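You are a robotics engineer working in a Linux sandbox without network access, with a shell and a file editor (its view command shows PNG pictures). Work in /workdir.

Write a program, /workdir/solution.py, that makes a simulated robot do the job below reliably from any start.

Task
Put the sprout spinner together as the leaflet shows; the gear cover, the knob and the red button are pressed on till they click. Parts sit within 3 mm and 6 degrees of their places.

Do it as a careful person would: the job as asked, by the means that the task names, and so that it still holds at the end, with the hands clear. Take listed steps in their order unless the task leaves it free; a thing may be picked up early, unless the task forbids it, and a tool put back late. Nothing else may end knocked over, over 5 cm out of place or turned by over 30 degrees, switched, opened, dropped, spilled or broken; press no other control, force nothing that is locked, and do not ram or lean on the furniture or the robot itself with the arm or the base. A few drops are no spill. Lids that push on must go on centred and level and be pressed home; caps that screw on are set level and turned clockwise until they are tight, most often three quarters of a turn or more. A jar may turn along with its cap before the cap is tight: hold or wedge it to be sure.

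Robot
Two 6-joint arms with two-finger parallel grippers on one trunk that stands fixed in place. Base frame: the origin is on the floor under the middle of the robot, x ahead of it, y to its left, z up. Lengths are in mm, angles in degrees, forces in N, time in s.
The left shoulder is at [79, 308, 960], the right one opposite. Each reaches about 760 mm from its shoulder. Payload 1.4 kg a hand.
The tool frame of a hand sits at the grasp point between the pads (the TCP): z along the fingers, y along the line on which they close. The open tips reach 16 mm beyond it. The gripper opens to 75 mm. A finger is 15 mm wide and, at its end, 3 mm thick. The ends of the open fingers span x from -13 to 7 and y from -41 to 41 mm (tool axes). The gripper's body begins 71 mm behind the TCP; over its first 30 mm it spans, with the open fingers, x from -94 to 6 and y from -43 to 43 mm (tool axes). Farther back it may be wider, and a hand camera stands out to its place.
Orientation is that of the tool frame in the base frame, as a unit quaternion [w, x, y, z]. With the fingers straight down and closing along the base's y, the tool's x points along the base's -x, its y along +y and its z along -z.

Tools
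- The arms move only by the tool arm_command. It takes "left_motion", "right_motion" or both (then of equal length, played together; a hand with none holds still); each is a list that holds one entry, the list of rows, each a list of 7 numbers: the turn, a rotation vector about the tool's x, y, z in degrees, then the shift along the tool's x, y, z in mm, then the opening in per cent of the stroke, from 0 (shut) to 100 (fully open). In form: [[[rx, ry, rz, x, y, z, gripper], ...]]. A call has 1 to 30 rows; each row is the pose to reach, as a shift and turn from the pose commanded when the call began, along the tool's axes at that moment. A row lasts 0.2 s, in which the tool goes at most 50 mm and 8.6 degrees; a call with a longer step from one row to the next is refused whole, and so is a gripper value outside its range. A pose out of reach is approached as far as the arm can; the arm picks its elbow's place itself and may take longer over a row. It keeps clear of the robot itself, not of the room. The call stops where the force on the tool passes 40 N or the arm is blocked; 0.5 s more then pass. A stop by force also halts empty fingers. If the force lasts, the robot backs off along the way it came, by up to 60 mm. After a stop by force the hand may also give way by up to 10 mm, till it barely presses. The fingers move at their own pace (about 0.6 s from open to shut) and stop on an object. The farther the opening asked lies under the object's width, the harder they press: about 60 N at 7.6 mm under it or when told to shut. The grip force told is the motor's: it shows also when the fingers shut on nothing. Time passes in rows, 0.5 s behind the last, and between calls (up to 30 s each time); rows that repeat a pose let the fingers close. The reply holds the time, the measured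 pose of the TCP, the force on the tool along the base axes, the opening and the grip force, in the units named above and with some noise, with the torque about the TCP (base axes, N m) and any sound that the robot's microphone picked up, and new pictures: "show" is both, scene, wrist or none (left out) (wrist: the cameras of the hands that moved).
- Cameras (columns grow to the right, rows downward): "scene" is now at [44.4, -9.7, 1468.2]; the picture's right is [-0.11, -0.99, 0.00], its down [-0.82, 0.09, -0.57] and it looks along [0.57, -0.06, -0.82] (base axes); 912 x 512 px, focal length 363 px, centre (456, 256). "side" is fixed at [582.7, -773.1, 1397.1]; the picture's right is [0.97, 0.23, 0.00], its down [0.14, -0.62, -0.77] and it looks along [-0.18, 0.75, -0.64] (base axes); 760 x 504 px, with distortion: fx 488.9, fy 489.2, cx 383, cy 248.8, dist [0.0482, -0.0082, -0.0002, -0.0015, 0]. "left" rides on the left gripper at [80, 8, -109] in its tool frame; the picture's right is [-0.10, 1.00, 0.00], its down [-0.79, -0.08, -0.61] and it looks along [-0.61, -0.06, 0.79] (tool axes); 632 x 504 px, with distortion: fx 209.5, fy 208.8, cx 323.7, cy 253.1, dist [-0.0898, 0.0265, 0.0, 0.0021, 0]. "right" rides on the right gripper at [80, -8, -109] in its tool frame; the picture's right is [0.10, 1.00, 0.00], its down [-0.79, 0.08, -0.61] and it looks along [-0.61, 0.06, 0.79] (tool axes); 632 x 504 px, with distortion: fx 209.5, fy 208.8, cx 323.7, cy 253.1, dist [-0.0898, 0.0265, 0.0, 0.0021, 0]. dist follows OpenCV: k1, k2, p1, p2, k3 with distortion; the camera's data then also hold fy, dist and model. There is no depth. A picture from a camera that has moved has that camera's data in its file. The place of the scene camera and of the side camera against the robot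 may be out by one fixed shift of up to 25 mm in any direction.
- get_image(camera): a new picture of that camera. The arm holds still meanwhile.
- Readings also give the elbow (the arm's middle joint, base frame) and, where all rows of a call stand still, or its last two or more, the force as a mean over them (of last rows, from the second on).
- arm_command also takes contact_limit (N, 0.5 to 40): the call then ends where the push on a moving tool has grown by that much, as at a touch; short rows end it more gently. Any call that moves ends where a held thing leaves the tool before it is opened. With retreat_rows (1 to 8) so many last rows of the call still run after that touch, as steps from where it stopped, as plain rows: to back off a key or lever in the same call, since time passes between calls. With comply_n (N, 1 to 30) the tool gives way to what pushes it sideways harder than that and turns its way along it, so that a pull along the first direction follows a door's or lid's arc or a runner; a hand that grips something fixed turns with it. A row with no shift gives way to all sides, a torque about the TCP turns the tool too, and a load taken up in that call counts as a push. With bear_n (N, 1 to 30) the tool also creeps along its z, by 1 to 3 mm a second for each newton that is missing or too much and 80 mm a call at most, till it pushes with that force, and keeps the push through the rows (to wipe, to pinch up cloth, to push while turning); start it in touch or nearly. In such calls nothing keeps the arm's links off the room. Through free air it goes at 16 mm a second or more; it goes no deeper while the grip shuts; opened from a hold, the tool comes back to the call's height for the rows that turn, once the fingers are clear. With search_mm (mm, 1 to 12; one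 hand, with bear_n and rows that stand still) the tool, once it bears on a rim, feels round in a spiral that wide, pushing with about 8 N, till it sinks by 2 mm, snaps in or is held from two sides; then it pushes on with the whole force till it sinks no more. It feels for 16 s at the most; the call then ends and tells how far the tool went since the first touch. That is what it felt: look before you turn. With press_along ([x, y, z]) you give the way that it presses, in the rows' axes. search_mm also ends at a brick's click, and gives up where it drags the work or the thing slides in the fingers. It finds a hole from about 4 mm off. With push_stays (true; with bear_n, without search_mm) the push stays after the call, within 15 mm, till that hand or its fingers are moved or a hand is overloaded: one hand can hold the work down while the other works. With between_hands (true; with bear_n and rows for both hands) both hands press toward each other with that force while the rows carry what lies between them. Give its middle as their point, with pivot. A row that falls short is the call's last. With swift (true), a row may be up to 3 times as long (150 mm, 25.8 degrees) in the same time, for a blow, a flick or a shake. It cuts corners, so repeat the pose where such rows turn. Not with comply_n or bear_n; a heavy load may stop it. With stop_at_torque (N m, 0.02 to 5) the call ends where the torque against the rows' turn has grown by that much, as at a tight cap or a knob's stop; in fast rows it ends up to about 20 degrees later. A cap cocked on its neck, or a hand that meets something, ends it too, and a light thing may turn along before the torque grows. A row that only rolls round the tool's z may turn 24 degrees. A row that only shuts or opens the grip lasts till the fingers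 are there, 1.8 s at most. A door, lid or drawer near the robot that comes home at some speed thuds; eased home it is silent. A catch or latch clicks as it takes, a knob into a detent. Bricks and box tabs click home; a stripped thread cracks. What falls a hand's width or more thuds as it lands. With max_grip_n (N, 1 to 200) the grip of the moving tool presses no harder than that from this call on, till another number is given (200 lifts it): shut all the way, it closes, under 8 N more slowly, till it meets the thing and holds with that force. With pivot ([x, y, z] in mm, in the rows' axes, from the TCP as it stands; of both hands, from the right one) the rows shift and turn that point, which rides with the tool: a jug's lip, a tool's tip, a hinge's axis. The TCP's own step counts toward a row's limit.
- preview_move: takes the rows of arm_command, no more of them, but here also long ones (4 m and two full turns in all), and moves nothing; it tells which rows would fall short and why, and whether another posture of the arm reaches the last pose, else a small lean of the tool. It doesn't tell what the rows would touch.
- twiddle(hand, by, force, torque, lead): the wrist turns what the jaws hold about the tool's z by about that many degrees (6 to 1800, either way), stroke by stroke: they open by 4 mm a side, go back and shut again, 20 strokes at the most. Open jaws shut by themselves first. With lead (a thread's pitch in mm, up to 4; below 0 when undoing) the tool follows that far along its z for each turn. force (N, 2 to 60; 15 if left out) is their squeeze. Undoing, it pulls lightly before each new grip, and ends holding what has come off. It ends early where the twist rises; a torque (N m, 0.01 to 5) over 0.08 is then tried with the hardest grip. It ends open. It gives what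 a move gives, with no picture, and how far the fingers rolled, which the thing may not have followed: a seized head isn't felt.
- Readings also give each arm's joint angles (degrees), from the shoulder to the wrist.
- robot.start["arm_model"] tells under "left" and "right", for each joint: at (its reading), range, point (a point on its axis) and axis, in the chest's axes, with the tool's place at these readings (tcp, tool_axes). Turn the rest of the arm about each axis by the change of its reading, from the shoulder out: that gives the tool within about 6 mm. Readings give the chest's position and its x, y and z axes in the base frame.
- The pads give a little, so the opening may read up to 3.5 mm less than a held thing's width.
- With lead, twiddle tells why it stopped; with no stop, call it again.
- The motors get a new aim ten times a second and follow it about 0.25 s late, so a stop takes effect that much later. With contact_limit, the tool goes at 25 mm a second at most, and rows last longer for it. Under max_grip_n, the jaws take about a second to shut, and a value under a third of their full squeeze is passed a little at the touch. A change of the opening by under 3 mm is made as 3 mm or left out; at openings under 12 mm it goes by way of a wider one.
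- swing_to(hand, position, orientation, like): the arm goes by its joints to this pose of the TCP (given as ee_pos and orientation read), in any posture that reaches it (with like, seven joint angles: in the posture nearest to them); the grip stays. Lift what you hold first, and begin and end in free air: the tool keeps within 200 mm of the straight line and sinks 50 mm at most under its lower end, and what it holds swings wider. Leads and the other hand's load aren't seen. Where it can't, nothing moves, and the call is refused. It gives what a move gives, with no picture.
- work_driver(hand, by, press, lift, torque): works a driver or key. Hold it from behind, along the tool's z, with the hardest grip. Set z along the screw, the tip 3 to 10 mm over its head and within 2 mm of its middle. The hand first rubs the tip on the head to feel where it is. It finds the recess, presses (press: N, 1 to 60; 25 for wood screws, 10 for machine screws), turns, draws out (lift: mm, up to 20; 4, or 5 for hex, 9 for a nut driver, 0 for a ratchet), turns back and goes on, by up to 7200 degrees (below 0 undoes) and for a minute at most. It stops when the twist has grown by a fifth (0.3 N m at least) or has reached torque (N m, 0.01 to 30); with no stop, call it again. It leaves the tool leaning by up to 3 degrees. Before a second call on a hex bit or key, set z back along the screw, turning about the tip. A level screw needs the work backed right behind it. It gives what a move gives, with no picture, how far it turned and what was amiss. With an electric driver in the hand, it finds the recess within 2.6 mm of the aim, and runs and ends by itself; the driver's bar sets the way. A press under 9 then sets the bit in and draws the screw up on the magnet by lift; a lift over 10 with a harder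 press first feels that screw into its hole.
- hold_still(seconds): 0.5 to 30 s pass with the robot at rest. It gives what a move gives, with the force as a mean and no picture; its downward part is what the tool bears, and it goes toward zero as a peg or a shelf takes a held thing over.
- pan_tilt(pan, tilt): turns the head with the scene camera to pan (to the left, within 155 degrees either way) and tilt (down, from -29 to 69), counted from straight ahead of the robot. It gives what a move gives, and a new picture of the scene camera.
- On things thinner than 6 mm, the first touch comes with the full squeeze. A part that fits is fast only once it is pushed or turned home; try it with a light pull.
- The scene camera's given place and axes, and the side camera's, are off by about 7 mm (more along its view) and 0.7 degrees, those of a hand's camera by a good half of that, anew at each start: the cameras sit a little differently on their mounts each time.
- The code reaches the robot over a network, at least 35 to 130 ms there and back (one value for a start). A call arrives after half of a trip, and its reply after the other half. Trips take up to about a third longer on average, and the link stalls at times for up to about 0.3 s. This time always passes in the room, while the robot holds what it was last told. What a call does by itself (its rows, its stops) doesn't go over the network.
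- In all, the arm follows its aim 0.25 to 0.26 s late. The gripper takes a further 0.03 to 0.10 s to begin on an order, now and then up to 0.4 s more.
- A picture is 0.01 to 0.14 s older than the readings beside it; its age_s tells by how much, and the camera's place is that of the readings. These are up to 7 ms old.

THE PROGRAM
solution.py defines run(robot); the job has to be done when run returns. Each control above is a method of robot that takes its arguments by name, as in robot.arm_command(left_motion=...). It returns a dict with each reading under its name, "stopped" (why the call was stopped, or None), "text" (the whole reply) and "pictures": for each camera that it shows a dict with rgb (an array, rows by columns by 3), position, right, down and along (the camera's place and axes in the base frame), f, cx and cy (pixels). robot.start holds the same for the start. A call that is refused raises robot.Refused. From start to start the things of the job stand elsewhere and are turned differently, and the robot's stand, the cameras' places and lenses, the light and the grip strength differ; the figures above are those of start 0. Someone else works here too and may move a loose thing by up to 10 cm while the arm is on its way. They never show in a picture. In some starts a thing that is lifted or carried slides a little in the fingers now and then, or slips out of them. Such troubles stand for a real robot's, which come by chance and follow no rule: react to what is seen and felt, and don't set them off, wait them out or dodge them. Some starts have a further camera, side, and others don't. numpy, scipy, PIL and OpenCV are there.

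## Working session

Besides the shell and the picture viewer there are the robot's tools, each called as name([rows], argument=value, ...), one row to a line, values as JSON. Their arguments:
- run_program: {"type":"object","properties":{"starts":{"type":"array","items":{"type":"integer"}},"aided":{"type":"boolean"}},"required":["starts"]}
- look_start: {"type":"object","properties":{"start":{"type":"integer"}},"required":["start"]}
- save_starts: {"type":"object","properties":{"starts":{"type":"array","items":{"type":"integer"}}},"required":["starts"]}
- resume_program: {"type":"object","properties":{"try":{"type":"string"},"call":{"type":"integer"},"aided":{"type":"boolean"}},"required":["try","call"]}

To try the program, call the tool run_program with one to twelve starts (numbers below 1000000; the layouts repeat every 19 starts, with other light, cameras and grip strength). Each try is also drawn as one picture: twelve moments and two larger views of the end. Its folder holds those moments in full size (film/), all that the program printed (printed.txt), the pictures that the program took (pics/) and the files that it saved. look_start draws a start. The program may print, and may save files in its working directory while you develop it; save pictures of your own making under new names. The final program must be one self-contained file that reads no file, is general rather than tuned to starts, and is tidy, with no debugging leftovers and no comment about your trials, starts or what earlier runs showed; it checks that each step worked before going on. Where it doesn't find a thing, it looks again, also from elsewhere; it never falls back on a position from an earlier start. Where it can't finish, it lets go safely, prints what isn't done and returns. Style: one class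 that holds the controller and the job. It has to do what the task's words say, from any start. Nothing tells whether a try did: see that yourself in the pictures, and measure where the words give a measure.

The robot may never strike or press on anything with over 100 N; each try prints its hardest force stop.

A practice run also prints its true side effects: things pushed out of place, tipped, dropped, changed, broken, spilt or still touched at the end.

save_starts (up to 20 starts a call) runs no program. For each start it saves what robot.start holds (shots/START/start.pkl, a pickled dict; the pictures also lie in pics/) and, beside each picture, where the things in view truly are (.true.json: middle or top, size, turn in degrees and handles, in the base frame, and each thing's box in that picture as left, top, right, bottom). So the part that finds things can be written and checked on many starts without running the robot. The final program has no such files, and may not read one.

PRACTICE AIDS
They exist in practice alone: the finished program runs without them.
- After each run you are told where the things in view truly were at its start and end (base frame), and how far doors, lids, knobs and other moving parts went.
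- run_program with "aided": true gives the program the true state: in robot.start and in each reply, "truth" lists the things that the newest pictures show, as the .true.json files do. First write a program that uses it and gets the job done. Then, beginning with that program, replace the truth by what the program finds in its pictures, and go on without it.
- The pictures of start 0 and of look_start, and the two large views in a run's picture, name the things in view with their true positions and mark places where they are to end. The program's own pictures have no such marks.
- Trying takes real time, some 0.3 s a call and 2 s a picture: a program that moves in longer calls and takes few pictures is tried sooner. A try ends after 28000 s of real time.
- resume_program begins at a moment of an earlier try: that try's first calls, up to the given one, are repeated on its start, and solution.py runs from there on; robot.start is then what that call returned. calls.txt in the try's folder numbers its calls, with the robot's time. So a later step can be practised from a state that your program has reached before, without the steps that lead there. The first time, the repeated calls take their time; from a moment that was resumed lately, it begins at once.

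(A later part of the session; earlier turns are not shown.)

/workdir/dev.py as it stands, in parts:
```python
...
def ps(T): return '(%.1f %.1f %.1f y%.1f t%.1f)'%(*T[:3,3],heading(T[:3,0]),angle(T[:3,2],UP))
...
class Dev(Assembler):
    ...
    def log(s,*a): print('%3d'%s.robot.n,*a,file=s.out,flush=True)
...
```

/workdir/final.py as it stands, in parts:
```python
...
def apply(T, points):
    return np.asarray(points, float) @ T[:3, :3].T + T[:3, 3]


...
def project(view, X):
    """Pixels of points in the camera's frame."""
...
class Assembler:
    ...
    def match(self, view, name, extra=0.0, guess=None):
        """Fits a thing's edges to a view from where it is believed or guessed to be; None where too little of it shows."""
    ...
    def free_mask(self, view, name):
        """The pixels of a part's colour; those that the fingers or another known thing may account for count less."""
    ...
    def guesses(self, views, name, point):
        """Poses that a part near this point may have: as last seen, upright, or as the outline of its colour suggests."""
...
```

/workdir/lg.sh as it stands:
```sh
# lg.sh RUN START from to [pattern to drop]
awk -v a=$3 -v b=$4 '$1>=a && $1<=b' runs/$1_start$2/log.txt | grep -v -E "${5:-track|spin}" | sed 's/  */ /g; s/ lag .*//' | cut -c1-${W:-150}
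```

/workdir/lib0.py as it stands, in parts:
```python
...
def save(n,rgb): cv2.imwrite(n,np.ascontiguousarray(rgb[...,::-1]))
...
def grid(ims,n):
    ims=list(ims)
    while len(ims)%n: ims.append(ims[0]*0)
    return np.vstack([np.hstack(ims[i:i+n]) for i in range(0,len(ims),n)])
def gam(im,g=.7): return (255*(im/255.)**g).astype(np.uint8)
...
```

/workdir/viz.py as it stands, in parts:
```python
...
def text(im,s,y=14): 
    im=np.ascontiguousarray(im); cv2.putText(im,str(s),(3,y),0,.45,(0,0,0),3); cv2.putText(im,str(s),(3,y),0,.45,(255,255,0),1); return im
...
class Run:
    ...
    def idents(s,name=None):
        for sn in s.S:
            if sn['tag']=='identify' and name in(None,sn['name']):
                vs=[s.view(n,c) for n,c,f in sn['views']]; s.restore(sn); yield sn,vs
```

run_program(starts=[1,2,3,5,7,9,14,16,18], aided=true)

```text
start 1: the program ran to its end; ended at 513 s after 180 calls; force stops 0; side effects: none; picture: runs/026_start1/film.png
truly, at the start (base frame, mm): spinner bowl middle [574.0, -30.0, 799.0], turned -90.0 degrees; spinner basket middle [583.0, 173.0, 783.0], turned 1.0 degrees; drive plate middle [429.0, 355.0, 765.0], turned -107.0 degrees; spinner lid middle [579.0, -265.0, 763.0], turned -90.0 degrees; small gear middle [442.0, -35.0, 766.0], turned -40.0 degrees; large gear middle [400.0, -333.0, 771.0], turned -61.0 degrees; spinner crank middle [534.0, -413.0, 767.0], turned -67.0 degrees; gear cover middle [426.0, 113.0, 763.0], turned 47.0 degrees; crank knob middle [474.0, -407.0, 769.0], turned 152.0 degrees; brake button middle [532.0, 266.0, 763.0], turned 12.0 degrees; door lever middle [239.0, 622.0, 1021.0], turned to -0.0 degrees (shut 0.0, open 40.0); door middle [-50.0, 622.0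, 999.0], turned to 0.0 degrees (shut 0.0, open 100.0); checked napkin middle [570.0, -542.0, 761.0], its own corners [[577.0, -497.0, 741.0], [467.0, -520.0, 742.0], [595.0, -550.0, 780.0], [659.0, -596.0, 741.0]], 27% lying open
truly, at the end (base frame, mm): spinner bowl middle [445.0, -34.0, 799.0], turned -31.0 degrees; spinner basket middle [445.0, -34.0, 790.0], turned -117.0 degrees; drive plate middle [444.0, -33.0, 820.0], turned -118.0 degrees; spinner lid middle [445.0, -34.0, 839.0], turned -31.0 degrees; small gear middle [413.0, -234.0, 766.0], turned -111.0 degrees; large gear middle [400.0, -333.0, 771.0], turned -61.0 degrees; spinner crank middle [534.0, -413.0, 767.0], turned -68.0 degrees; gear cover middle [426.0, 113.0, 763.0], turned 47.0 degrees; crank knob middle [474.0, -407.0, 769.0], turned 152.0 degrees; brake button middle [532.0, 266.0, 763.0], turned 12.0 degrees; spinner board middle [524.0, -30.0, 755.0], turned -90.0 degrees; door lever middle [239.0, 622.0, 1021.0], turned to -0.0 degrees (shut 0.0, open 40.0); spinner leaflet middle [792.0, -13.0, 873.0], turned -90.0 degrees
truly, parts that move: door lever turns from 0 (shut) to 40 (open) degrees: -0 at the start, -0 to -0 on the way, -0 at the end; door turns from 0 (shut) to 100 (open) degrees: 0 at the start, 0 to 0 on the way, 0 at the end
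DROP basket [-2.  3. 45.]
76 dropped
DROP plate [-1.  1. 82.]
101 dropped
DROP lid [ 63. -65. 104.]
126 dropped
placed 3 calls 180

start 2: the program ran to its end; ended at 648 s after 234 calls; force stops 0; side effects: none; picture: runs/026_start2/film.png
truly, at the start (base frame, mm): spinner bowl middle [524.0, -30.0, 799.0], turned -90.0 degrees; spinner basket middle [544.0, 160.0, 783.0], turned -90.0 degrees; drive plate middle [525.0, 348.0, 765.0], turned -128.0 degrees; spinner lid middle [529.0, -265.0, 763.0], turned -90.0 degrees; small gear middle [358.0, 123.0, 766.0], turned -57.0 degrees; large gear middle [403.0, -244.0, 771.0], turned -14.0 degrees; spinner crank middle [354.0, -347.0, 767.0], turned 171.0 degrees; gear cover middle [388.0, -27.0, 763.0], turned 9.0 degrees; crank knob middle [480.0, -407.0, 769.0], turned 13.0 degrees; brake button middle [390.0, 300.0, 763.0], turned -23.0 degrees; spinner board middle [474.0, -30.0, 755.0], turned -90.0 degrees
truly, at the end (base frame, mm): spinner bowl middle [442.0, 0.0, 799.0], turned -30.0 degrees; spinner basket middle [442.0, 0.0, 790.0], turned -149.0 degrees; drive plate middle [442.0, -1.0, 820.0], turned 58.0 degrees; spinner lid middle [442.0, 0.0, 839.0], turned -30.0 degrees; small gear middle [358.0, 123.0, 766.0], turned -57.0 degrees; large gear middle [403.0, -244.0, 771.0], turned -14.0 degrees; spinner crank middle [354.0, -347.0, 767.0], turned 171.0 degrees; gear cover middle [399.0, 212.0, 763.0], turned -59.0 degrees; crank knob middle [480.0, -407.0, 769.0], turned 13.0 degrees; brake button middle [390.0, 300.0, 763.0], turned -23.0 degrees; spinner board middle [474.0, -30.0, 755.0], turned -90.0 degrees; spinner leaflet middle [744.0, -51.0, 873.0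], turned -91.0 degrees; door lever middle [189.0, 622.0, 1021.0], turned to -0.0 degrees (shut 0.0, open 40.0)
truly, parts that move: door lever turns from 0 (shut) to 40 (open) degrees: -0 at the start, -0 to -0 on the way, -0 at the end
DROP basket [ 89. 140.  91.]
83 dropped
DROP plate [ 78. 315. 107.]
135 dropped
185 the right arm was stopped: stopped in row 14 (right hand): the held thing left the tool; the commanded pose is now the measured one
placed 3 calls 234

start 3: the program ran to its end; ended at 589 s after 229 calls; force stops 0; side effects: none; picture: runs/026_start3/film.png
truly, at the start (base frame, mm): spinner bowl middle [574.0, 20.0, 799.0], turned -90.0 degrees; spinner basket middle [594.0, 210.0, 783.0], turned -90.0 degrees; drive plate middle [531.0, 382.0, 765.0], turned -70.0 degrees; spinner lid middle [579.0, -215.0, 763.0], turned -90.0 degrees; small gear middle [441.0, 79.0, 766.0], turned -60.0 degrees; large gear middle [421.0, -431.0, 755.0], turned -74.0 degrees; spinner crank middle [417.0, -294.0, 767.0], turned 87.0 degrees; gear cover middle [421.0, -34.0, 763.0], turned -15.0 degrees; crank knob middle [434.0, -194.0, 769.0], turned 169.0 degrees; brake button middle [401.0, 389.0, 763.0], turned 8.0 degrees; spinner board middle [524.0, 20.0, 755.0], turned -90.0 degrees
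truly, at the end (base frame, mm): spinner bowl middle [468.0, -1.0, 799.0], turned -74.0 degrees; spinner basket middle [468.0, -1.0, 790.0], turned 151.0 degrees; drive plate middle [470.0, -2.0, 820.0], turned -167.0 degrees; spinner lid middle [468.0, -1.0, 839.0], turned -74.0 degrees; small gear middle [413.0, 320.0, 766.0], turned -51.0 degrees; large gear middle [421.0, -431.0, 755.0], turned -74.0 degrees; spinner crank middle [417.0, -294.0, 767.0], turned 87.0 degrees; gear cover middle [425.0, 215.0, 763.0], turned -59.0 degrees; crank knob middle [434.0, -194.0, 769.0], turned 169.0 degrees; brake button middle [401.0, 389.0, 763.0], turned 8.0 degrees; spinner board middle [524.0, 20.0, 755.0], turned -90.0 degrees; spinner leaflet middle [795.0, 3.0, 873.0], turned -91.0 degrees; door lever middle [239.0, 672.0, 1021.0], turned to -0.0 degrees (shut 0.0, open 40.0)
truly, parts that move: door lever turns from 0 (shut) to 40 (open) degrees: -0 at the start, -0 to -0 on the way, -0 at the end
DROP basket [ 3.  8. 94.]
107 dropped
DROP plate [ 31. 150.  96.]
130 dropped
DROP lid [ 106. -209.   88.]
189 dropped
placed 3 calls 229

start 5: the program ran to its end; ended at 610 s after 232 calls; force stops 0; side effects: none; picture: runs/026_start5/film.png
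truly, at the start (base frame, mm): spinner bowl middle [571.0, -46.0, 799.0], turned -90.0 degrees; spinner basket middle [590.0, 144.0, 783.0], turned -90.0 degrees; drive plate middle [524.0, 312.0, 765.0], turned -89.0 degrees; spinner lid middle [594.0, -311.0, 763.0], turned 90.0 degrees; small gear middle [514.0, -176.0, 766.0], turned 34.0 degrees; large gear middle [463.0, -265.0, 771.0], turned 47.0 degrees; spinner crank middle [403.0, -354.0, 767.0], turned -152.0 degrees; gear cover middle [399.0, -9.0, 763.0], turned -30.0 degrees; crank knob middle [470.0, -395.0, 769.0], turned 132.0 degrees; brake button middle [400.0, 262.0, 763.0], turned 45.0 degrees; spinner board middle [521.0, -46.0, 755.0], turned -90.0 degrees; checked napkin middle [570.0, -542.0, 761.0], its own corners [[577.0, -497.0, 741.0], [467.0, -520.0, 742.0], [595.0, -550.0, 780.0], [659.0, -596.0, 741.0]], 27% lying open
truly, at the end (base frame, mm): spinner bowl middle [463.0, 0.0, 799.0], turned -60.0 degrees; spinner basket middle [463.0, 0.0, 790.0], turned 163.0 degrees; drive plate middle [464.0, -1.0, 820.0], turned 123.0 degrees; spinner lid middle [463.0, -1.0, 839.0], turned -59.0 degrees; small gear middle [514.0, -176.0, 766.0], turned 34.0 degrees; large gear middle [463.0, -265.0, 771.0], turned 47.0 degrees; spinner crank middle [403.0, -354.0, 767.0], turned -152.0 degrees; gear cover middle [409.0, 159.0, 763.0], turned 1.0 degrees; crank knob middle [470.0, -395.0, 769.0], turned 132.0 degrees; brake button middle [400.0, 262.0, 763.0], turned 45.0 degrees; spinner board middle [521.0, -46.0, 755.0], turned -90.0 degrees; spinner leaflet middle [789.0, -30.0, 873.0], turned -90.0 degrees; checked napkin middle [570.0, -542.0, 761.0], its own corners [[577.0,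 -497.0, 741.0], [467.0, -520.0, 742.0], [595.0, -550.0, 780.0], [659.0, -596.0, 741.0]], 27% lying open
truly, parts that move: door lever turns from 0 (shut) to 40 (open) degrees: -0 at the start, -0 to -0 on the way, -0 at the end
DROP basket [-2.  3. 57.]
90 dropped
DROP plate [ 58. 313.  76.]
115 dropped
DROP lid [  0.  -7. 101.]
197 dropped
placed 3 calls 232

start 7: the program ran to its end; ended at 663 s after 239 calls; force stops 0; side effects: none; picture: runs/026_start7/film.png
truly, at the start (base frame, mm): spinner bowl middle [574.0, 20.0, 799.0], turned -90.0 degrees; spinner basket middle [570.0, 208.0, 783.0], turned -6.0 degrees; drive plate middle [478.0, 383.0, 765.0], turned 23.0 degrees; spinner lid middle [579.0, -215.0, 763.0], turned -90.0 degrees; small gear middle [376.0, -219.0, 766.0], turned 60.0 degrees; large gear middle [439.0, -180.0, 771.0], turned -90.0 degrees; spinner crank middle [464.0, -256.0, 767.0], turned 60.0 degrees; gear cover middle [414.0, 8.0, 763.0], turned 12.0 degrees; crank knob middle [479.0, -319.0, 769.0], turned 94.0 degrees; brake button middle [604.0, 385.0, 763.0], turned 179.0 degrees; door lever middle [239.0, 672.0, 1021.0], turned to -0.0 degrees (shut 0.0, open 40.0); door middle [-50.0, 672.0, 999.0], turned to 0.0 degrees (shut 0.0, open 100.0); checked napkin middle [570.0, -492.0, 761.0], its own corners [[577.0, -447.0, 741.0], [467.0, -470.0, 742.0], [595.0, -500.0, 780.0], [659.0, -546.0, 741.0]], 27% lying open
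truly, at the end (base frame, mm): spinner bowl middle [451.0, 5.0, 799.0], turned -88.0 degrees; spinner basket middle [452.0, 5.0, 790.0], turned 157.0 degrees; drive plate middle [453.0, 4.0, 820.0], turned 90.0 degrees; spinner lid middle [451.0, 4.0, 839.0], turned -88.0 degrees; small gear middle [376.0, -219.0, 766.0], turned 60.0 degrees; large gear middle [439.0, -180.0, 771.0], turned -90.0 degrees; spinner crank middle [464.0, -256.0, 767.0], turned 60.0 degrees; gear cover middle [414.0, 213.0, 763.0], turned -75.0 degrees; crank knob middle [479.0, -319.0, 769.0], turned 94.0 degrees; brake button middle [604.0, 385.0, 763.0], turned 179.0 degrees; spinner board middle [524.0, 20.0, 755.0], turned -90.0 degrees; spinner leaflet middle [786.0, 22.0, 873.0], turned -90.0 degrees; door lever middle [239.0, 672.0, 1021.0], turned to -0.0 degrees (shut 0.0, open 40.0)
truly, parts that move: door lever turns from 0 (shut) to 40 (open) degrees: -0 at the start, -0 to -0 on the way, -0 at the end; door turns from 0 (shut) to 100 (open) degrees: 0 at the start, 0 to 0 on the way, 0 at the end
DROP basket [ 0. -1. 41.]
85 dropped
DROP plate [30. 65. 98.]
110 dropped
DROP lid [ 110. -179.   91.]
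184 dropped
placed 3 calls 239

start 9: the program ran to its end; ended at 546 s after 204 calls; force stops 0; side effects: none; picture: runs/026_start9/film.png
truly, at the start (base frame, mm): spinner bowl middle [574.0, -80.0, 799.0], turned -90.0 degrees; spinner basket middle [594.0, 110.0, 783.0], turned -90.0 degrees; drive plate middle [490.0, 312.0, 765.0], turned -25.0 degrees; spinner lid middle [579.0, -315.0, 763.0], turned -90.0 degrees; small gear middle [377.0, -238.0, 766.0], turned -143.0 degrees; large gear middle [455.0, -284.0, 771.0], turned 113.0 degrees; spinner crank middle [416.0, -440.0, 767.0], turned -163.0 degrees; gear cover middle [394.0, -19.0, 763.0], turned -95.0 degrees; crank knob middle [410.0, -511.0, 753.0], turned 149.0 degrees; brake button middle [605.0, 211.0, 763.0], turned -71.0 degrees; door lever middle [239.0, 572.0, 1021.0], turned to -0.0 degrees (shut 0.0, open 40.0); door middle [-50.0, 572.0, 999.0], turned to 0.0 degrees (shut 0.0, open 100.0); spinner board middle [524.0, -80.0, 755.0], turned -90.0 degrees; checked napkin middle [570.0, -592.0, 761.0], its own corners [[577.0, -547.0, 741.0], [467.0, -570.0, 742.0], [595.0, -600.0, 780.0], [659.0, -646.0, 741.0]], 27% lying open
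truly, at the end (base frame, mm): spinner bowl middle [445.0, 2.0, 799.0], turned -59.0 degrees; spinner basket middle [445.0, 1.0, 790.0], turned 177.0 degrees; drive plate middle [445.0, 1.0, 820.0], turned -146.0 degrees; spinner lid middle [445.0, 1.0, 839.0], turned -59.0 degrees; small gear middle [377.0, -238.0, 766.0], turned -143.0 degrees; large gear middle [455.0, -284.0, 771.0], turned 113.0 degrees; spinner crank middle [416.0, -440.0, 767.0], turned -163.0 degrees; gear cover middle [409.0, 172.0, 763.0], turned 1.0 degrees; crank knob middle [410.0, -511.0, 753.0], turned 149.0 degrees; brake button middle [605.0, 211.0, 763.0], turned -71.0 degrees; spinner board middle [524.0, -80.0, 755.0], turned -90.0 degrees; spinner leaflet middle [799.0, -71.0, 873.0], turned -89.0 degrees
truly, parts that move: door lever turns from 0 (shut) to 40 (open) degrees: -0 at the start, -0 to -0 on the way, -0 at the end; door turns from 0 (shut) to 100 (open) degrees: 0 at the start, 0 to 0 on the way, 0 at the end
DROP basket [-1.  2. 39.]
83 dropped
DROP plate [ 44. 312.  90.]
110 dropped
DROP lid [  0.  -6. 102.]
167 dropped
placed 3 calls 204

start 14: the program ran to its end; ended at 581 s after 190 calls; force stops 0; side effects: none; picture: runs/026_start14/film.png
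truly, at the start (base frame, mm): spinner bowl middle [521.0, 64.0, 799.0], turned -90.0 degrees; spinner basket middle [542.0, 254.0, 783.0], turned -90.0 degrees; drive plate middle [394.0, 424.0, 765.0], turned -7.0 degrees; spinner lid middle [525.0, -171.0, 763.0], turned -90.0 degrees; small gear middle [333.0, -186.0, 766.0], turned 136.0 degrees; large gear middle [512.0, -322.0, 771.0], turned 87.0 degrees; spinner crank middle [417.0, -214.0, 767.0], turned -96.0 degrees; gear cover middle [378.0, 221.0, 763.0], turned -50.0 degrees; crank knob middle [425.0, -291.0, 769.0], turned 3.0 degrees; brake button middle [557.0, 344.0, 763.0], turned -47.0 degrees; spinner board middle [471.0, 64.0, 755.0], turned -90.0 degrees; checked napkin middle [520.0, -442.0, 761.0], its own corners [[527.0, -397.0, 741.0], [417.0, -420.0, 742.0], [545.0, -450.0, 780.0], [609.0, -496.0, 741.0]], 27% lying open
truly, at the end (base frame, mm): spinner bowl middle [516.0, 63.0, 799.0], turned -76.0 degrees; spinner basket middle [516.0, 63.0, 790.0], turned 49.0 degrees; drive plate middle [514.0, 71.0, 823.0], turned -137.0 degrees; spinner lid middle [525.0, -171.0, 763.0], turned -90.0 degrees; small gear middle [333.0, -186.0, 766.0], turned 136.0 degrees; large gear middle [512.0, -322.0, 771.0], turned 87.0 degrees; spinner crank middle [417.0, -214.0, 767.0], turned -96.0 degrees; gear cover middle [378.0, 221.0, 763.0], turned -50.0 degrees; crank knob middle [425.0, -291.0, 769.0], turned 3.0 degrees; brake button middle [557.0, 344.0, 763.0], turned -47.0 degrees; spinner board middle [471.0, 64.0, 755.0], turned -90.0 degrees; checked napkin middle [520.0, -442.0, 761.0], its own corners [[527.0, -397.0, 741.0], [417.0, -420.0, 742.0], [545.0, -450.0, 780.0], [609.0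, -496.0, 741.0]], 27% lying open; spinner leaflet middle [749.0, 74.0, 873.0], turned -89.0 degrees
truly, parts that move: door lever turns from 0 (shut) to 40 (open) degrees: -0 at the start, -0 to -0 on the way, -0 at the end
41 the bowl has been moved
DROP basket [-29.  70. 100.]
62 dropped
DROP plate [ -3.  42. 109.]
85 dropped
103 the fingers did not close on the plate
119 the fingers did not close on the plate
144 the plate is not to be seen
167 the plate is not to be seen
190 the plate is not to be seen
placed 1 calls 190

start 16: the program ran to its end; ended at 566 s after 208 calls; force stops 0; side effects: none; picture: runs/026_start16/film.png
truly, at the start (base frame, mm): spinner bowl middle [524.0, -30.0, 799.0], turned -90.0 degrees; spinner basket middle [544.0, 160.0, 783.0], turned -90.0 degrees; drive plate middle [473.0, 376.0, 764.0], turned 138.0 degrees; spinner lid middle [527.0, -317.0, 763.0], turned 87.0 degrees; small gear middle [574.0, -169.0, 766.0], turned 81.0 degrees; large gear middle [377.0, -419.0, 771.0], turned -61.0 degrees; spinner crank middle [417.0, -325.0, 767.0], turned -96.0 degrees; gear cover middle [354.0, 48.0, 763.0], turned -151.0 degrees; crank knob middle [373.0, -286.0, 769.0], turned 82.0 degrees; brake button middle [450.0, 257.0, 763.0], turned 22.0 degrees; spinner board middle [474.0, -30.0, 755.0], turned -90.0 degrees; checked napkin middle [520.0, -542.0, 761.0], its own corners [[527.0, -497.0, 741.0], [417.0, -520.0, 742.0], [545.0, -550.0, 780.0], [609.0, -596.0, 741.0]], 27% lying open
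truly, at the end (base frame, mm): spinner bowl middle [443.0, 2.0, 799.0], turned -49.0 degrees; spinner basket middle [443.0, 2.0, 790.0], turned 139.0 degrees; drive plate middle [445.0, 2.0, 820.0], turned 42.0 degrees; spinner lid middle [444.0, 2.0, 839.0], turned -49.0 degrees; small gear middle [578.0, -170.0, 766.0], turned 76.0 degrees; large gear middle [377.0, -419.0, 771.0], turned -61.0 degrees; spinner crank middle [417.0, -325.0, 767.0], turned -96.0 degrees; gear cover middle [363.0, 189.0, 763.0], turned 106.0 degrees; crank knob middle [373.0, -286.0, 769.0], turned 82.0 degrees; brake button middle [450.0, 257.0, 763.0], turned 22.0 degrees; spinner board middle [474.0, -30.0, 755.0], turned -90.0 degrees; spinner leaflet middle [747.0, 6.0, 873.0], turned -91.0 degrees; door lever middle [189.0, 622.0, 1021.0], turned to -0.0 degrees (shut 0.0, open 40.0)
truly, parts that move: door lever turns from 0 (shut) to 40 (open) degrees: -0 at the start, -0 to -0 on the way, -0 at the end
DROP basket [-1. -0. 71.]
83 dropped
DROP plate [-2.  1. 83.]
115 dropped
DROP lid [  93. -189.   91.]
169 dropped
placed 3 calls 208

start 18: the program ran to its end; ended at 658 s after 244 calls; force stops 0; side effects: none; picture: runs/026_start18/film.png
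truly, at the start (base frame, mm): spinner bowl middle [526.0, 49.0, 799.0], turned -90.0 degrees; spinner basket middle [545.0, 240.0, 783.0], turned -90.0 degrees; drive plate middle [447.0, 443.0, 765.0], turned 10.0 degrees; spinner lid middle [532.0, -186.0, 763.0], turned -90.0 degrees; small gear middle [329.0, 172.0, 766.0], turned -21.0 degrees; large gear middle [363.0, -192.0, 771.0], turned 179.0 degrees; spinner crank middle [502.0, -321.0, 767.0], turned 177.0 degrees; gear cover middle [379.0, 258.0, 763.0], turned 19.0 degrees; crank knob middle [389.0, -367.0, 751.0], turned -177.0 degrees; brake button middle [452.0, 336.0, 763.0], turned 97.0 degrees; door lever middle [189.0, 722.0, 1021.0], turned to -0.0 degrees (shut 0.0, open 40.0); spinner board middle [476.0, 49.0, 755.0], turned -90.0 degrees
truly, at the end (base frame, mm): spinner bowl middle [444.0, -9.0, 799.0], turned -120.0 degrees; spinner basket middle [444.0, -9.0, 790.0], turned 141.0 degrees; drive plate middle [444.0, -12.0, 823.0], turned 148.0 degrees; spinner lid middle [444.0, -8.0, 840.0], turned 60.0 degrees; small gear middle [329.0, 172.0, 766.0], turned -21.0 degrees; large gear middle [363.0, -192.0, 771.0], turned 179.0 degrees; spinner crank middle [502.0, -321.0, 767.0], turned 177.0 degrees; gear cover middle [379.0, 258.0, 763.0], turned 19.0 degrees; crank knob middle [389.0, -367.0, 751.0], turned -177.0 degrees; brake button middle [452.0, 336.0, 763.0], turned 97.0 degrees; spinner board middle [476.0, 49.0, 755.0], turned -90.0 degrees; spinner leaflet middle [742.0, 93.0, 873.0], turned -90.0 degrees; door lever middle [189.0, 722.0, 1021.0], turned to -0.0 degrees (shut 0.0, open 40.0)
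truly, parts that move: door lever turns from 0 (shut) to 40 (open) degrees: -0 at the start, -0 to -0 on the way, -0 at the end
DROP basket [ 56.  96. 113.]
56 dropped
DROP plate [-1.  2. 81.]
143 dropped
DROP lid [  78. -170.   92.]
168 dropped
194 the lid cannot get to its place in this grip
197 the lid cannot get to its place in this grip
placed 3 calls 244
```

```bash
cd /workdir; W=190 bash lg.sh 026 14 84 146 "track|spin|glide" | head -60; echo; W=190 bash lg.sh 026 18 141 160 "track|spin|glide" | head -20;  W=190 bash lg.sh 026 18 168 244 "track|spin|glide|settle|grip" | head -60
```

```text
 84 grip 24.330768413322705 w 24.4 f 0.0
 85 grip 0 w 0.0 f 35.5
 85 TRUE {'name': 'drive plate', 'centre': [514.0, 71.0, 823.0], 'size': [126.0, 126.0, 19.0], 'yaw': -137.0, 'tilt': 8, 'foot_top_z': [801.0, 845.0]}
 85 >>> dropped
 87 grip 16.0 w 16.0 f 0.0
 88 FIT plate
 89 regain [0.08 0.17 0.04 0.04 0.02 0.1 ] [-0.06 0.09 0.03 0.11 -0.04 -0.09]
 91 IDENT plate 0.11 (507.4 96.9 831.9 y-151.6 t15.1) 0.7s
 93 square plate [ 42 39 -45 -42] [0.09 0.08 0.08 0.08] (508.0 96.9 831.1 y-109.0 t14.7)
 93 PLAN plate left cost 0.6 pitch 16/30 yaw 10/-47 w 22.0 to (511.4 64.6 813.4 y-166.6 t0.4) 0.3s
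 93 TAKE plate
 98 settle 2 miss 0.62 dz 0.1
100 descend left 0.1
101 grip 0 w 0.0 f 39.6
102 grip 14.0 w 14.0 f 0.0
103 >>> the fingers did not close on the plate
104 FIT plate
106 IDENT plate 0.15 (508.2 91.6 828.4 y-108.4 t11.5) 0.6s
108 square plate [27 24 30 21] [0.15 0.14 0.14 0.13] (508.2 91.7 828.4 y-81.7 t11.6)
108 PLAN plate left cost 0.7 pitch 22/30 yaw -21/-16 w 22.0 to (511.4 64.6 813.4 y-76.5 t0.4) 0.2s
108 TAKE plate
112 settle 1 miss 0.40 dz 2.3
115 descend left -1.5
116 grip 0 w 0.0 f 40.2
117 grip 14.0 w 14.0 f 0.0
119 >>> the fingers did not close on the plate
120 FIT plate
122 IDENT plate 0 0.5s
124 spot plate [547. 79. 767.]
126 IDENT plate 0 0.0s
128 spot plate [625. 97. 767.]
130 IDENT plate 0 0.0s
132 IDENT plate 0 0.0s
133 spot plate [293. 172. 767.]
135 IDENT plate 0 0.0s
137 spot plate None
139 spot plate None
140 spot plate None
142 spot plate [ 294. -184. 767.]
144 IDENT plate 0 0.0s
144 >>> the plate is not to be seen
145 FIT plate

141 DROP plate 36 39 (429.8 -8.6 841.1 y150.3 t1.1) from bowl [-1. 2. 81.]
142 grip 25.5466333426628 w 25.3 f 0.0
143 grip 0 w 0.0 f 40.8
143 TRUE {'name': 'drive plate', 'centre': [444.0, -13.0, 823.0], 'size': [126.0, 126.0, 19.0], 'yaw': 148.0, 'tilt': 4, 'foot_top_z': [808.0, 838.0]}
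143 >>> dropped
145 grip 16.0 w 16.1 f 0.0
146 FIT plate
147 regain [ 0.09 -0.04 -0.05 0.41 0.09 0.11] [-0.02 -0.1 0.16 -0.01 0.1 -0.02]
150 IDENT plate 0.85 (432.0 -14.9 817.0 y148.6 t3.8) 0.4s
150 FIT lid
152 IDENT lid 0.94 (518.8 -188.1 759.8 y-89.8 t0.1) 2.8s
154 square plate [-6 0 -3 3] [0.31 0.31 0.31 0.31] (431.6 -11.9 815.3 y142.4 t0.3)
154 PLAN lid right cost 6.6 pitch 20/20 yaw -30/-240 w 3.0 to (431.1 -10.9 836.2 y59.9 t0.1) 0.5s
154 TAKE lid
158 settle 1 miss 0.66 dz 3.1
168 >>> dropped
171 FIT lid
172 regain [ 0.08 1.1 -0.62 0.47 0.12 0.25] [ 0.01 0.16 -0.49 0.43 -0.06 -0.09]
174 IDENT lid 0.29 (504.5 -183.7 767.8 y-58.2 t2.9) 2.5s
176 square plate [ 6 3 0 -3] [0.32 0.32 0.32 0.31] (431.8 -11.7 815.2 y148.8 t0.3)
176 PLAN lid right cost 5.9 pitch 18/20 yaw -13/-255 w 3.0 to (431.3 -10.5 836.0 y60.0 t0.1) 0.4s
176 TAKE lid
183 descend left -0.2
186 load lid True [ 3.1 3.2 31.1 -9.3 -1.6 0.6] w 0.0 
186 INSERT lid
187 load lid True [45.3 3.3 37.2 -8.7 44.6 7.6] w 0.0 (-27.3 -29.2 9.7 y-21.0 t46.0)
194 load lid True [74.3 -1. 19.9 -4. 66.6 9.4] w 0.0 (-13.1 -23.5 -2.2 y-8.3 t21.3)
195 LYING lid right cost 34.8 pitch 66/69 yaw -255/61 w 3.0 to (542.9 -198.2 786.5 y8.5 t21.4) 0.1s
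197 load lid True [ 96.1 -0.9 -20. -1. 97.3 12.7] w 0.0 
198 LYING lid right cost 61.9 pitch 70/69 yaw 62/61 w 3.0 to (540.3 -200.5 814.1 y-8.7 t48.5) 0.1s
200 load lid True [99.6 -0.4 2.5 -4.6 87.4 10.3] w 0.0 
204 descend left -0.7
206 FIT lid
208 IDENT lid 0 2.3s
210 spot lid [ 507. -168. 765.]
212 IDENT lid 0.9 (502.4 -166.7 757.6 y-66.2 t0.1) 1.3s
214 square plate [ 0 -3 3 -6] [0.34 0.34 0.33 0.33] (431.7 -11.5 813.4 y148.8 t0.1)
214 PLAN lid right cost 8.2 pitch 20/20 yaw -81/45 w 3.0 to (431.0 -10.2 834.1 y60.1 t0.2) 0.4s
214 TAKE lid
220 descend left -0.4
223 load lid True [ 3.4 -0. -2. -0.3 0.1 -2.5] w 1.1 
223 INSERT lid
224 load lid True [ 3.6 -0.1 -2.2 -0.2 0.1 -2.5] w 1.1 (-4.2 -3.1 27.7 y-0.4 t0.9)
231 load lid True [ 3.8 -0.2 -2.3 -0.2 0.1 -2.5] w 1.1 (1.8 0.7 18.2 y0.1 t0.6)
235 load lid True [ 3.8 -0.3 -2.4 -0.1 0.1 -2.5] w 1.1 (-0.1 -0.2 14.8 y0.2 t0.0)
240 load lid True [ 3.7 -0.2 -2.8 -0.8 0.2 -2.3] w 1.1 (-0.4 -0.3 1.3 y0.4 t0.7)
240 WORK lid 0 True 5 h 1.3
244 SEATED lid True (0.1 -0.1 0.4 y0.3 t0.3) bowl (431.6 -9.7 758.6 y59.8 t0.2)
244 TRUE {'name': 'large gear', 'centre': [363.0, -192.0, 771.0], 'size': [47.0, 48.0, 30.0], 'yaw': 179.0, 'tilt': 0, 'foot_top_z': [756.0, 786.0]}
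244 END {'plate': '(431.9 -11.2 814.1 y148.5 t0.1)', 'button': '(438.4 338.0 758.1 y0.3 t0.0)', 'large gear': '(348.8 -190.5 758.1 y0.3 t0.0)', 'knob': '(367.5 -360.3 758.1 y0.3 t0.0)', 'lid
```

```bash
cd /workdir && python pv.py 026 14 plate 89 90 99 101 m=1.3 size=300 c=4 && cp v/a.png v/b.png && python pv.py 026 18 plate 147 148 152 153 m=1.3 size=300 c=4; python - <<'EOF'
import cv2,numpy as np
a,b=cv2.imread('/workdir/v/b.png'),cv2.imread('/workdir/v/a.png'); w=max(a.shape[1],b.shape[1]); pad=lambda x:np.pad(x,((0,0),(0,w-x.shape[1]),(0,0)))
cv2.imwrite('/workdir/v/a.png',np.vstack([pad(a),pad(b)]))
EOF
```

```text
(no output)
```

View /workdir/v/a.png

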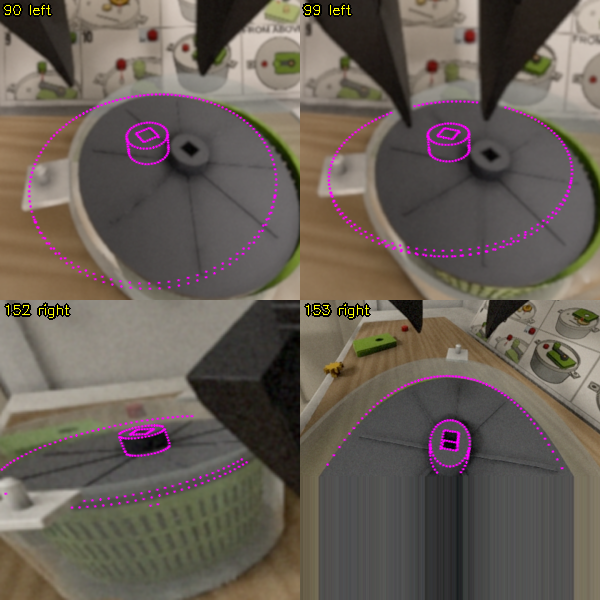

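```bash
cd /workdir && python - <<'EOF'
import glob,re,numpy as np,collections
S=collections.defaultdict(list); W=collections.defaultdict(list); I=collections.defaultdict(list)
for f in sorted(glob.glob('runs/02[12456]_start*/log.txt')):
    for l in open(f):
        if 'TAKE' in l: name=l.split('TAKE ')[1].strip()
        m=re.match(r' *(\d+) +grip 0 w (\S+)',l)
        if m and name: W[name].append(float(m[2])); name=None
        m=re.match(r' *(\d+) SEATED (.*) (True|False) \((\S+) (\S+) (\S+) y\S+ t(\S+)\)',l)
        if m: S[m[2]].append([np.hypot(float(m[4]),float(m[5])),float(m[6]),float(m[7])])
        m=re.match(r' *(\d+) IDENT (\D*) ([\d.]+) ',l)
        if m and int(m[1])>16: I[m[2]].append((float(m[3]),f[5:-8],m[1]))
for k,v in S.items(): print(k,len(v),np.percentile(v,[50,95,100],axis=0).T.round(1).tolist())
for k in ('lid','bowl'): print(k,sorted(W[k])[:14],np.median(W[k]))
for k,v in I.items(): print(k,len(v),[x for x in sorted(v) if x[0]>0][:7])
EOF
cat tid.py; cat viz.py | head -60
```

```text
basket 42 [[0.2, 0.4, 0.5], [-0.1, 0.1, 0.1], [0.1, 0.2, 0.3]]
plate 45 [[0.4, 0.7, 0.8], [0.2, 0.4, 0.4], [0.2, 0.3, 0.3]]
lid 47 [[0.1, 0.3, 0.3], [0.1, 0.3, 0.4], [0.2, 0.3, 0.3]]
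small gear 38 [[0.1, 0.3, 0.3], [-0.1, 0.1, 0.1], [0.0, 0.1, 0.1]]
large gear 38 [[0.2, 0.3, 0.4], [-0.1, 0.1, 0.1], [0.1, 0.2, 0.2]]
crank 34 [[0.4, 0.6, 0.7], [1.0, 1.3, 1.4], [6.9, 7.4, 7.5]]
lid [0.0, 0.7, 0.8, 0.9, 0.9, 0.9, 0.9, 1.0, 1.0, 1.0, 1.0, 1.0, 1.0, 1.1] 1.6
bowl [1.8, 2.1, 2.1, 2.2, 2.3, 2.3, 2.3, 2.3, 2.3, 2.4, 2.4, 2.5, 2.5, 2.6] 3.05
gear cover 119 [(0.38, '025_start110', '17'), (0.57, '021_start29', '703'), (0.58, '022_start57', '223'), (0.6, '021_start32', '645'), (0.61, '021_start29', '625'), (0.62, '021_start30', '1166'), (0.64, '021_start55', '254')]
bowl 94 [(0.56, '026_start1', '37'), (0.56, '026_start14', '45'), (0.57, '021_start30', '54'), (0.57, '024_start96', '37'), (0.59, '021_start32', '36'), (0.59, '025_start101', '39'), (0.62, '022_start66', '39')]
basket 60 [(0.47, '026_start14', '48'), (0.48, '021_start29', '39'), (0.5, '021_start30', '79'), (0.51, '021_start34', '64'), (0.51, '022_start66', '64'), (0.51, '025_start105', '42'), (0.52, '025_start110', '79')]
plate 77 [(0.11, '026_start14', '91'), (0.15, '026_start14', '106'), (0.38, '024_start88', '19'), (0.55, '025_start110', '105'), (0.56, '021_start34', '109'), (0.56, '026_start16', '94'), (0.57, '024_start88', '84')]
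lid 80 [(0.23, '022_start69', '122'), (0.27, '026_start1', '136'), (0.27, '026_start16', '175'), (0.29, '026_start18', '174'), (0.35, '026_start5', '203'), (0.35, '026_start9', '173'), (0.49, '022_start69', '117')]
small gear 73 [(0.3, '021_start40', '155'), (0.4, '025_start100', '206'), (0.45, '022_start66', '180'), (0.47, '026_start1', '17'), (0.48, '021_start55', '38'), (0.5, '025_start112', '201'), (0.5, '025_start99', '195')]
large gear 39 [(0.12, '022_start60', '201'), (0.32, '024_start84', '237'), (0.34, '021_start65', '235'), (0.41, '022_start72', '223'), (0.43, '025_start100', '262'), (0.45, '022_start66', '212'), (0.45, '024_start96', '218')]
crank 117 [(0.2, '021_start55', '323'), (0.2, '021_start55', '337'), (0.21, '022_start74', '342'), (0.23, '022_start74', '378'), (0.25, '021_start55', '310'), (0.32, '025_start112', '331'), (0.33, '022_start57', '283')]
knob 35 [(0.81, '021_start56', '343'), (0.87, '022_start75', '318'), (0.96, '021_start26', '362'), (0.97, '022_start63', '329'), (0.98, '021_start44', '478'), (0.98, '022_start66', '317'), (0.98, '025_start102', '346')]
button 54 [(0.73, '022_start70', '386'), (0.81, '024_start88', '374'), (0.83, '021_start44', '515'), (0.83, '022_start70', '358'), (0.83, '025_start108', '372'), (0.84, '025_start104', '340'), (0.88, '021_start32', '1025')]
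"tid.py name [all] [k/n]: re-run identify on the cache"
from viz import *
import glob
def cases(names,part=(0,1)):
    for fn in sorted(glob.glob('idents/*.pkl'))[part[0]::part[1]]:
        start,out=pickle.load(open(fn,'rb')); A=Assembler(Record(start=next(records('runs/'+fn[7:-4]))[2]))
        def restore(sn):
            for k,v in copy.deepcopy(sn['state']).items(): setattr(A,k,v)
        for c in out:
            sn=c['sn']
            if sn['name'] not in names: continue
            vs=[]
            for vsn,p in c['views']:
                restore(vsn); p=dict(p); p['rgb']=cv2.imdecode(p['rgb'],1); A.reply={'pictures':{vsn['camera']:p}}; A.views=[]
                v=A.shoot(vsn['camera']); v.frame=vsn['frame']; vs.append(v)
            restore(sn); yield fn[7:-4],sn,vs,A,c['truth']
def judge(A,name,t):
    T=A.at(name); X=apply(T,A.parts[name].cloud); c=(X.min(0)+X.max(0))/2
    tilt=angle(T[:3,2],UP); dy=wrap(heading(T[:,0])-t['yaw']) if name=='crank' else 0
    return norm(c-t['centre']),tilt,dy
if __name__=='__main__':
    names=sys.argv[1].replace('_',' ').split(','); part=tuple(map(int,sys.argv[2].split('/'))) if len(sys.argv)>2 else (0,1); ms=[]; t0=time.time()
    for tag,sn,vs,A,t in cases(names,part):
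        name=sn['name']; m=A.identify(vs,name,sn['place'])
        near=t and norm(apply(A.at('board'),sn['place'])-t['centre'])<50
        if not m:
            if near: print(tag,sn['n'],name,'MISSED',t['centre'],t['tilt'])
            continue
        if not t: print(tag,sn['n'],name,'FALSE %.2f'%m); continue
        d,tilt,dy=judge(A,name,t); bad=d>22 or abs(tilt-t['tilt'])>12 or abs(dy)>15; ms.append(m)
        if bad or m<0.3 or t['tilt']>45: print(tag,sn['n'],name,'BAD' if bad else 'ok','m %.2f d %.0f tilt %.0f/%d dyaw %.0f'%(m,d,tilt,t['tilt'],dy))
    print(len(ms),'found; merit pct',np.round(np.percentile(ms,[5,25,50]),2),'%.0fs'%(time.time()-t0))
from dev import *
from lib0 import save,grid,gam
def overlay(view,items,z=2,crop=None,g=.7):
    "items: (P in cam frame, colour)"
    im=gam(np.clip(view.image,0,255),g); o=np.zeros(2)
    if crop is not None:
        x0,y0,x1,y1=[int(c) for c in crop]; im=cv2.getRectSubPix(im,(x1-x0,y1-y0),((x0+x1-1)/2,(y0+y1-1)/2)); o=np.array([x0,y0])
    im=cv2.resize(im,None,fx=z,fy=z,interpolation=cv2.INTER_CUBIC)
    for X,c in items:
        X=X[X[:,2]>10]
        for u in (project(view,X)-o+.5)*z-.5:
            if 0<=u[0]<im.shape[1]-1 and 0<=u[1]<im.shape[0]-1: cv2.circle(im,(int(u[0]*16),int(u[1]*16)),10,c,-1,cv2.LINE_AA,4)
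    return im
def edges_of(A,view,name,T=None):
    T=A.at(name,view.frame) if T is None else T
    shape=A.board if name=='board' else A.parts[name].shape
    e=expected_edges(view,shape,T,A.around(view,name),A.at(view.frame)[2,:3]); return apply(T,e.P)
def show(A,view,names=None,z=1.5,crop=None):
    names=names or ['board',*A.known]
    return overlay(view,[(edges_of(A,view,n),(255,0,255) if n=='board' else (0,255,255)) for n in names],z,crop)
def near(A,view,name,n=320,T=None,m=1.25):
    T=A.at(name,view.frame) if T is None else T; p=A.parts[name]; c=apply(T,p.centre); u=project(view,c); r=int(max(m*p.radius*view.focal[0]/c[2],14))
    im=overlay(view,[(edges_of(A,view,name,T),(255,0,255))],n/(2*r),(int(u[0])-r,int(u[1])-r,int(u[0])+r,int(u[1])+r))
    return cv2.resize(im,(n,n))[::-1,::-1].copy() if view.hand else cv2.resize(im,(n,n))
def text(im,s,y=14): 
    im=np.ascontiguousarray(im); cv2.putText(im,str(s),(3,y),0,.45,(0,0,0),3); cv2.putText(im,str(s),(3,y),0,.45,(255,255,0),1); return im
_P=make_parts(); core.make_parts=lambda:_P
def masks(v):
    im=np.zeros(v.image.shape,np.uint8)
    for k,c in dict(white=(255,255,255),grey=(90,90,200),wood=(140,90,40),green=(0,200,0),yellow=(255,230,0),red=(255,0,0)).items(): im[v.tints[k]]=c
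    return im
def scene_of(folder):
    R=list(records(folder)); A=Assembler(Record(start=R[0][2])); A.read(R[5][2]);  A.add("scene camera", None, make_view(A.reply["pictures"]["scene"]).told, doubt(16, 16, 0.8, 0.8))
    A.add('board',None,shift(520,0,750),doubt(90,50,.01,7)); v=A.shoot('scene'); A.find_board(v); return A,v
def snaps(folder):
    f=open(folder+'/snaps.pkl','rb')
    while True:
        try: yield pickle.load(f)
        except EOFError: return
class Run:
    "a recorded try: restore the assembler at a snapshot"
    def __init__(s,folder): s.R=list(records(folder)); s.R=[s.R[0]]*s.R[0][1].get('n0',0)+s.R; s.S=list(snaps(folder)); s.A=Assembler(Record(start=s.R[0][2])); s.s=int(folder.split('start')[1].strip('/'))%19
    def restore(s,snap):
        for k,v in copy.deepcopy(snap['state']).items(): setattr(s.A,k,v)
        return s.A
    def view(s,n,cam):
        sn=[x for x in s.S if x['tag']=='view' and x['n']==n and x['camera']==cam][-1]; A=s.restore(sn)
        A.reply={'pictures':dict(s.R[n][2]['pictures'])}; A.views=[]; keep=dict(A.nodes),A.P.copy(); v=A.shoot(cam); A.nodes,A.P=keep; v.frame=sn['frame']; v.n=n; return v
    def idents(s,name=None):
        for sn in s.S:
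            if sn['tag']=='identify' and name in(None,sn['name']):
                vs=[s.view(n,c) for n,c,f in sn['views']]; s.restore(sn); yield sn,vs
```

```bash
cd /workdir && cat > t55.py <<'EOF'
from viz import *
ims=[]
for folder,name,ns in (('026_start14','plate',(91,106,126)),):
    r=Run('runs/'+folder)
    for sn,vs in r.idents(name):
        if sn['n'] not in ns: continue
        A=r.A; print(sn['n'],apply(A.at('board'),sn['place']).round(),[ps(A.at('board')@g) for g in A.guesses(vs,name,sn['place'])])
        for v in vs:
            im=gam(np.clip(v.image,0,255),.7); m=A.free_mask(v,name); im[m>0]=im[m>0]*.5+(0,0,127)
            u=project(v,apply(A.at('board',v.frame),sn['place'])); cv2.circle(im,tuple(u.astype(int)),5,(255,0,0),-1)
            ims.append(text(cv2.resize(im,(440,351))[::-1,::-1],sn['n']))
save('v/a.png',grid(ims,3))
EOF
python t55.py; for s in 1 16 18 5 9; do grep -A3 "DROP lid" runs/026_start$s/log.txt | grep -E "TRUE" | cut -c1-170;  grep -A22 "DROP lid" runs/026_start$s/log.txt | grep IDENT | head -2; done
```

```text
91 [510. 105. 845.] ['(509.7 104.9 835.1 y-152.4 t2.7)']
106 [508.  93. 840.] ['(505.8 92.2 830.6 y-109.1 t14.2)']
126 [547.  79. 767.] []
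126    TRUE {'name': 'spinner lid', 'centre': [527.0, -171.0, 772.0], 'size': [192.0, 150.0, 15.0], 'yaw': -32.0, 'tilt': 6, 'foot_top_z': [751.0, 792.0]}
132 IDENT lid 0  2.9s
169    TRUE {'name': 'spinner lid', 'centre': [538.0, -191.0, 777.0], 'size': [192.0, 150.0, 15.0], 'yaw': -10.0, 'tilt': 11, 'foot_top_z': [747.0, 807.0]}
175 IDENT lid 0.27 (545.8 -194.7 771.0 y-10.0 t10.1) 2.5s
168    TRUE {'name': 'spinner lid', 'centre': [523.0, -180.0, 763.0], 'size': [192.0, 150.0, 15.0], 'yaw': -58.0, 'tilt': 0, 'foot_top_z': [756.0, 771.0]}
174 IDENT lid 0.29 (504.5 -183.7 767.8 y-58.2 t2.9) 2.5s
197    TRUE {'name': 'spinner lid', 'centre': [463.0, -6.0, 850.0], 'size': [192.0, 150.0, 15.0], 'yaw': -60.0, 'tilt': 9, 'foot_top_z': [832.0, 869.0]}
203 IDENT lid 0.35 (448.3 -7.7 847.3 y-59.7 t8.3) 3.0s
167    TRUE {'name': 'spinner lid', 'centre': [444.0, -5.0, 850.0], 'size': [192.0, 150.0, 15.0], 'yaw': -60.0, 'tilt': 9, 'foot_top_z': [832.0, 869.0]}
173 IDENT lid 0.35 (451.1 -6.8 844.4 y-59.8 t8.3) 3.0s
```

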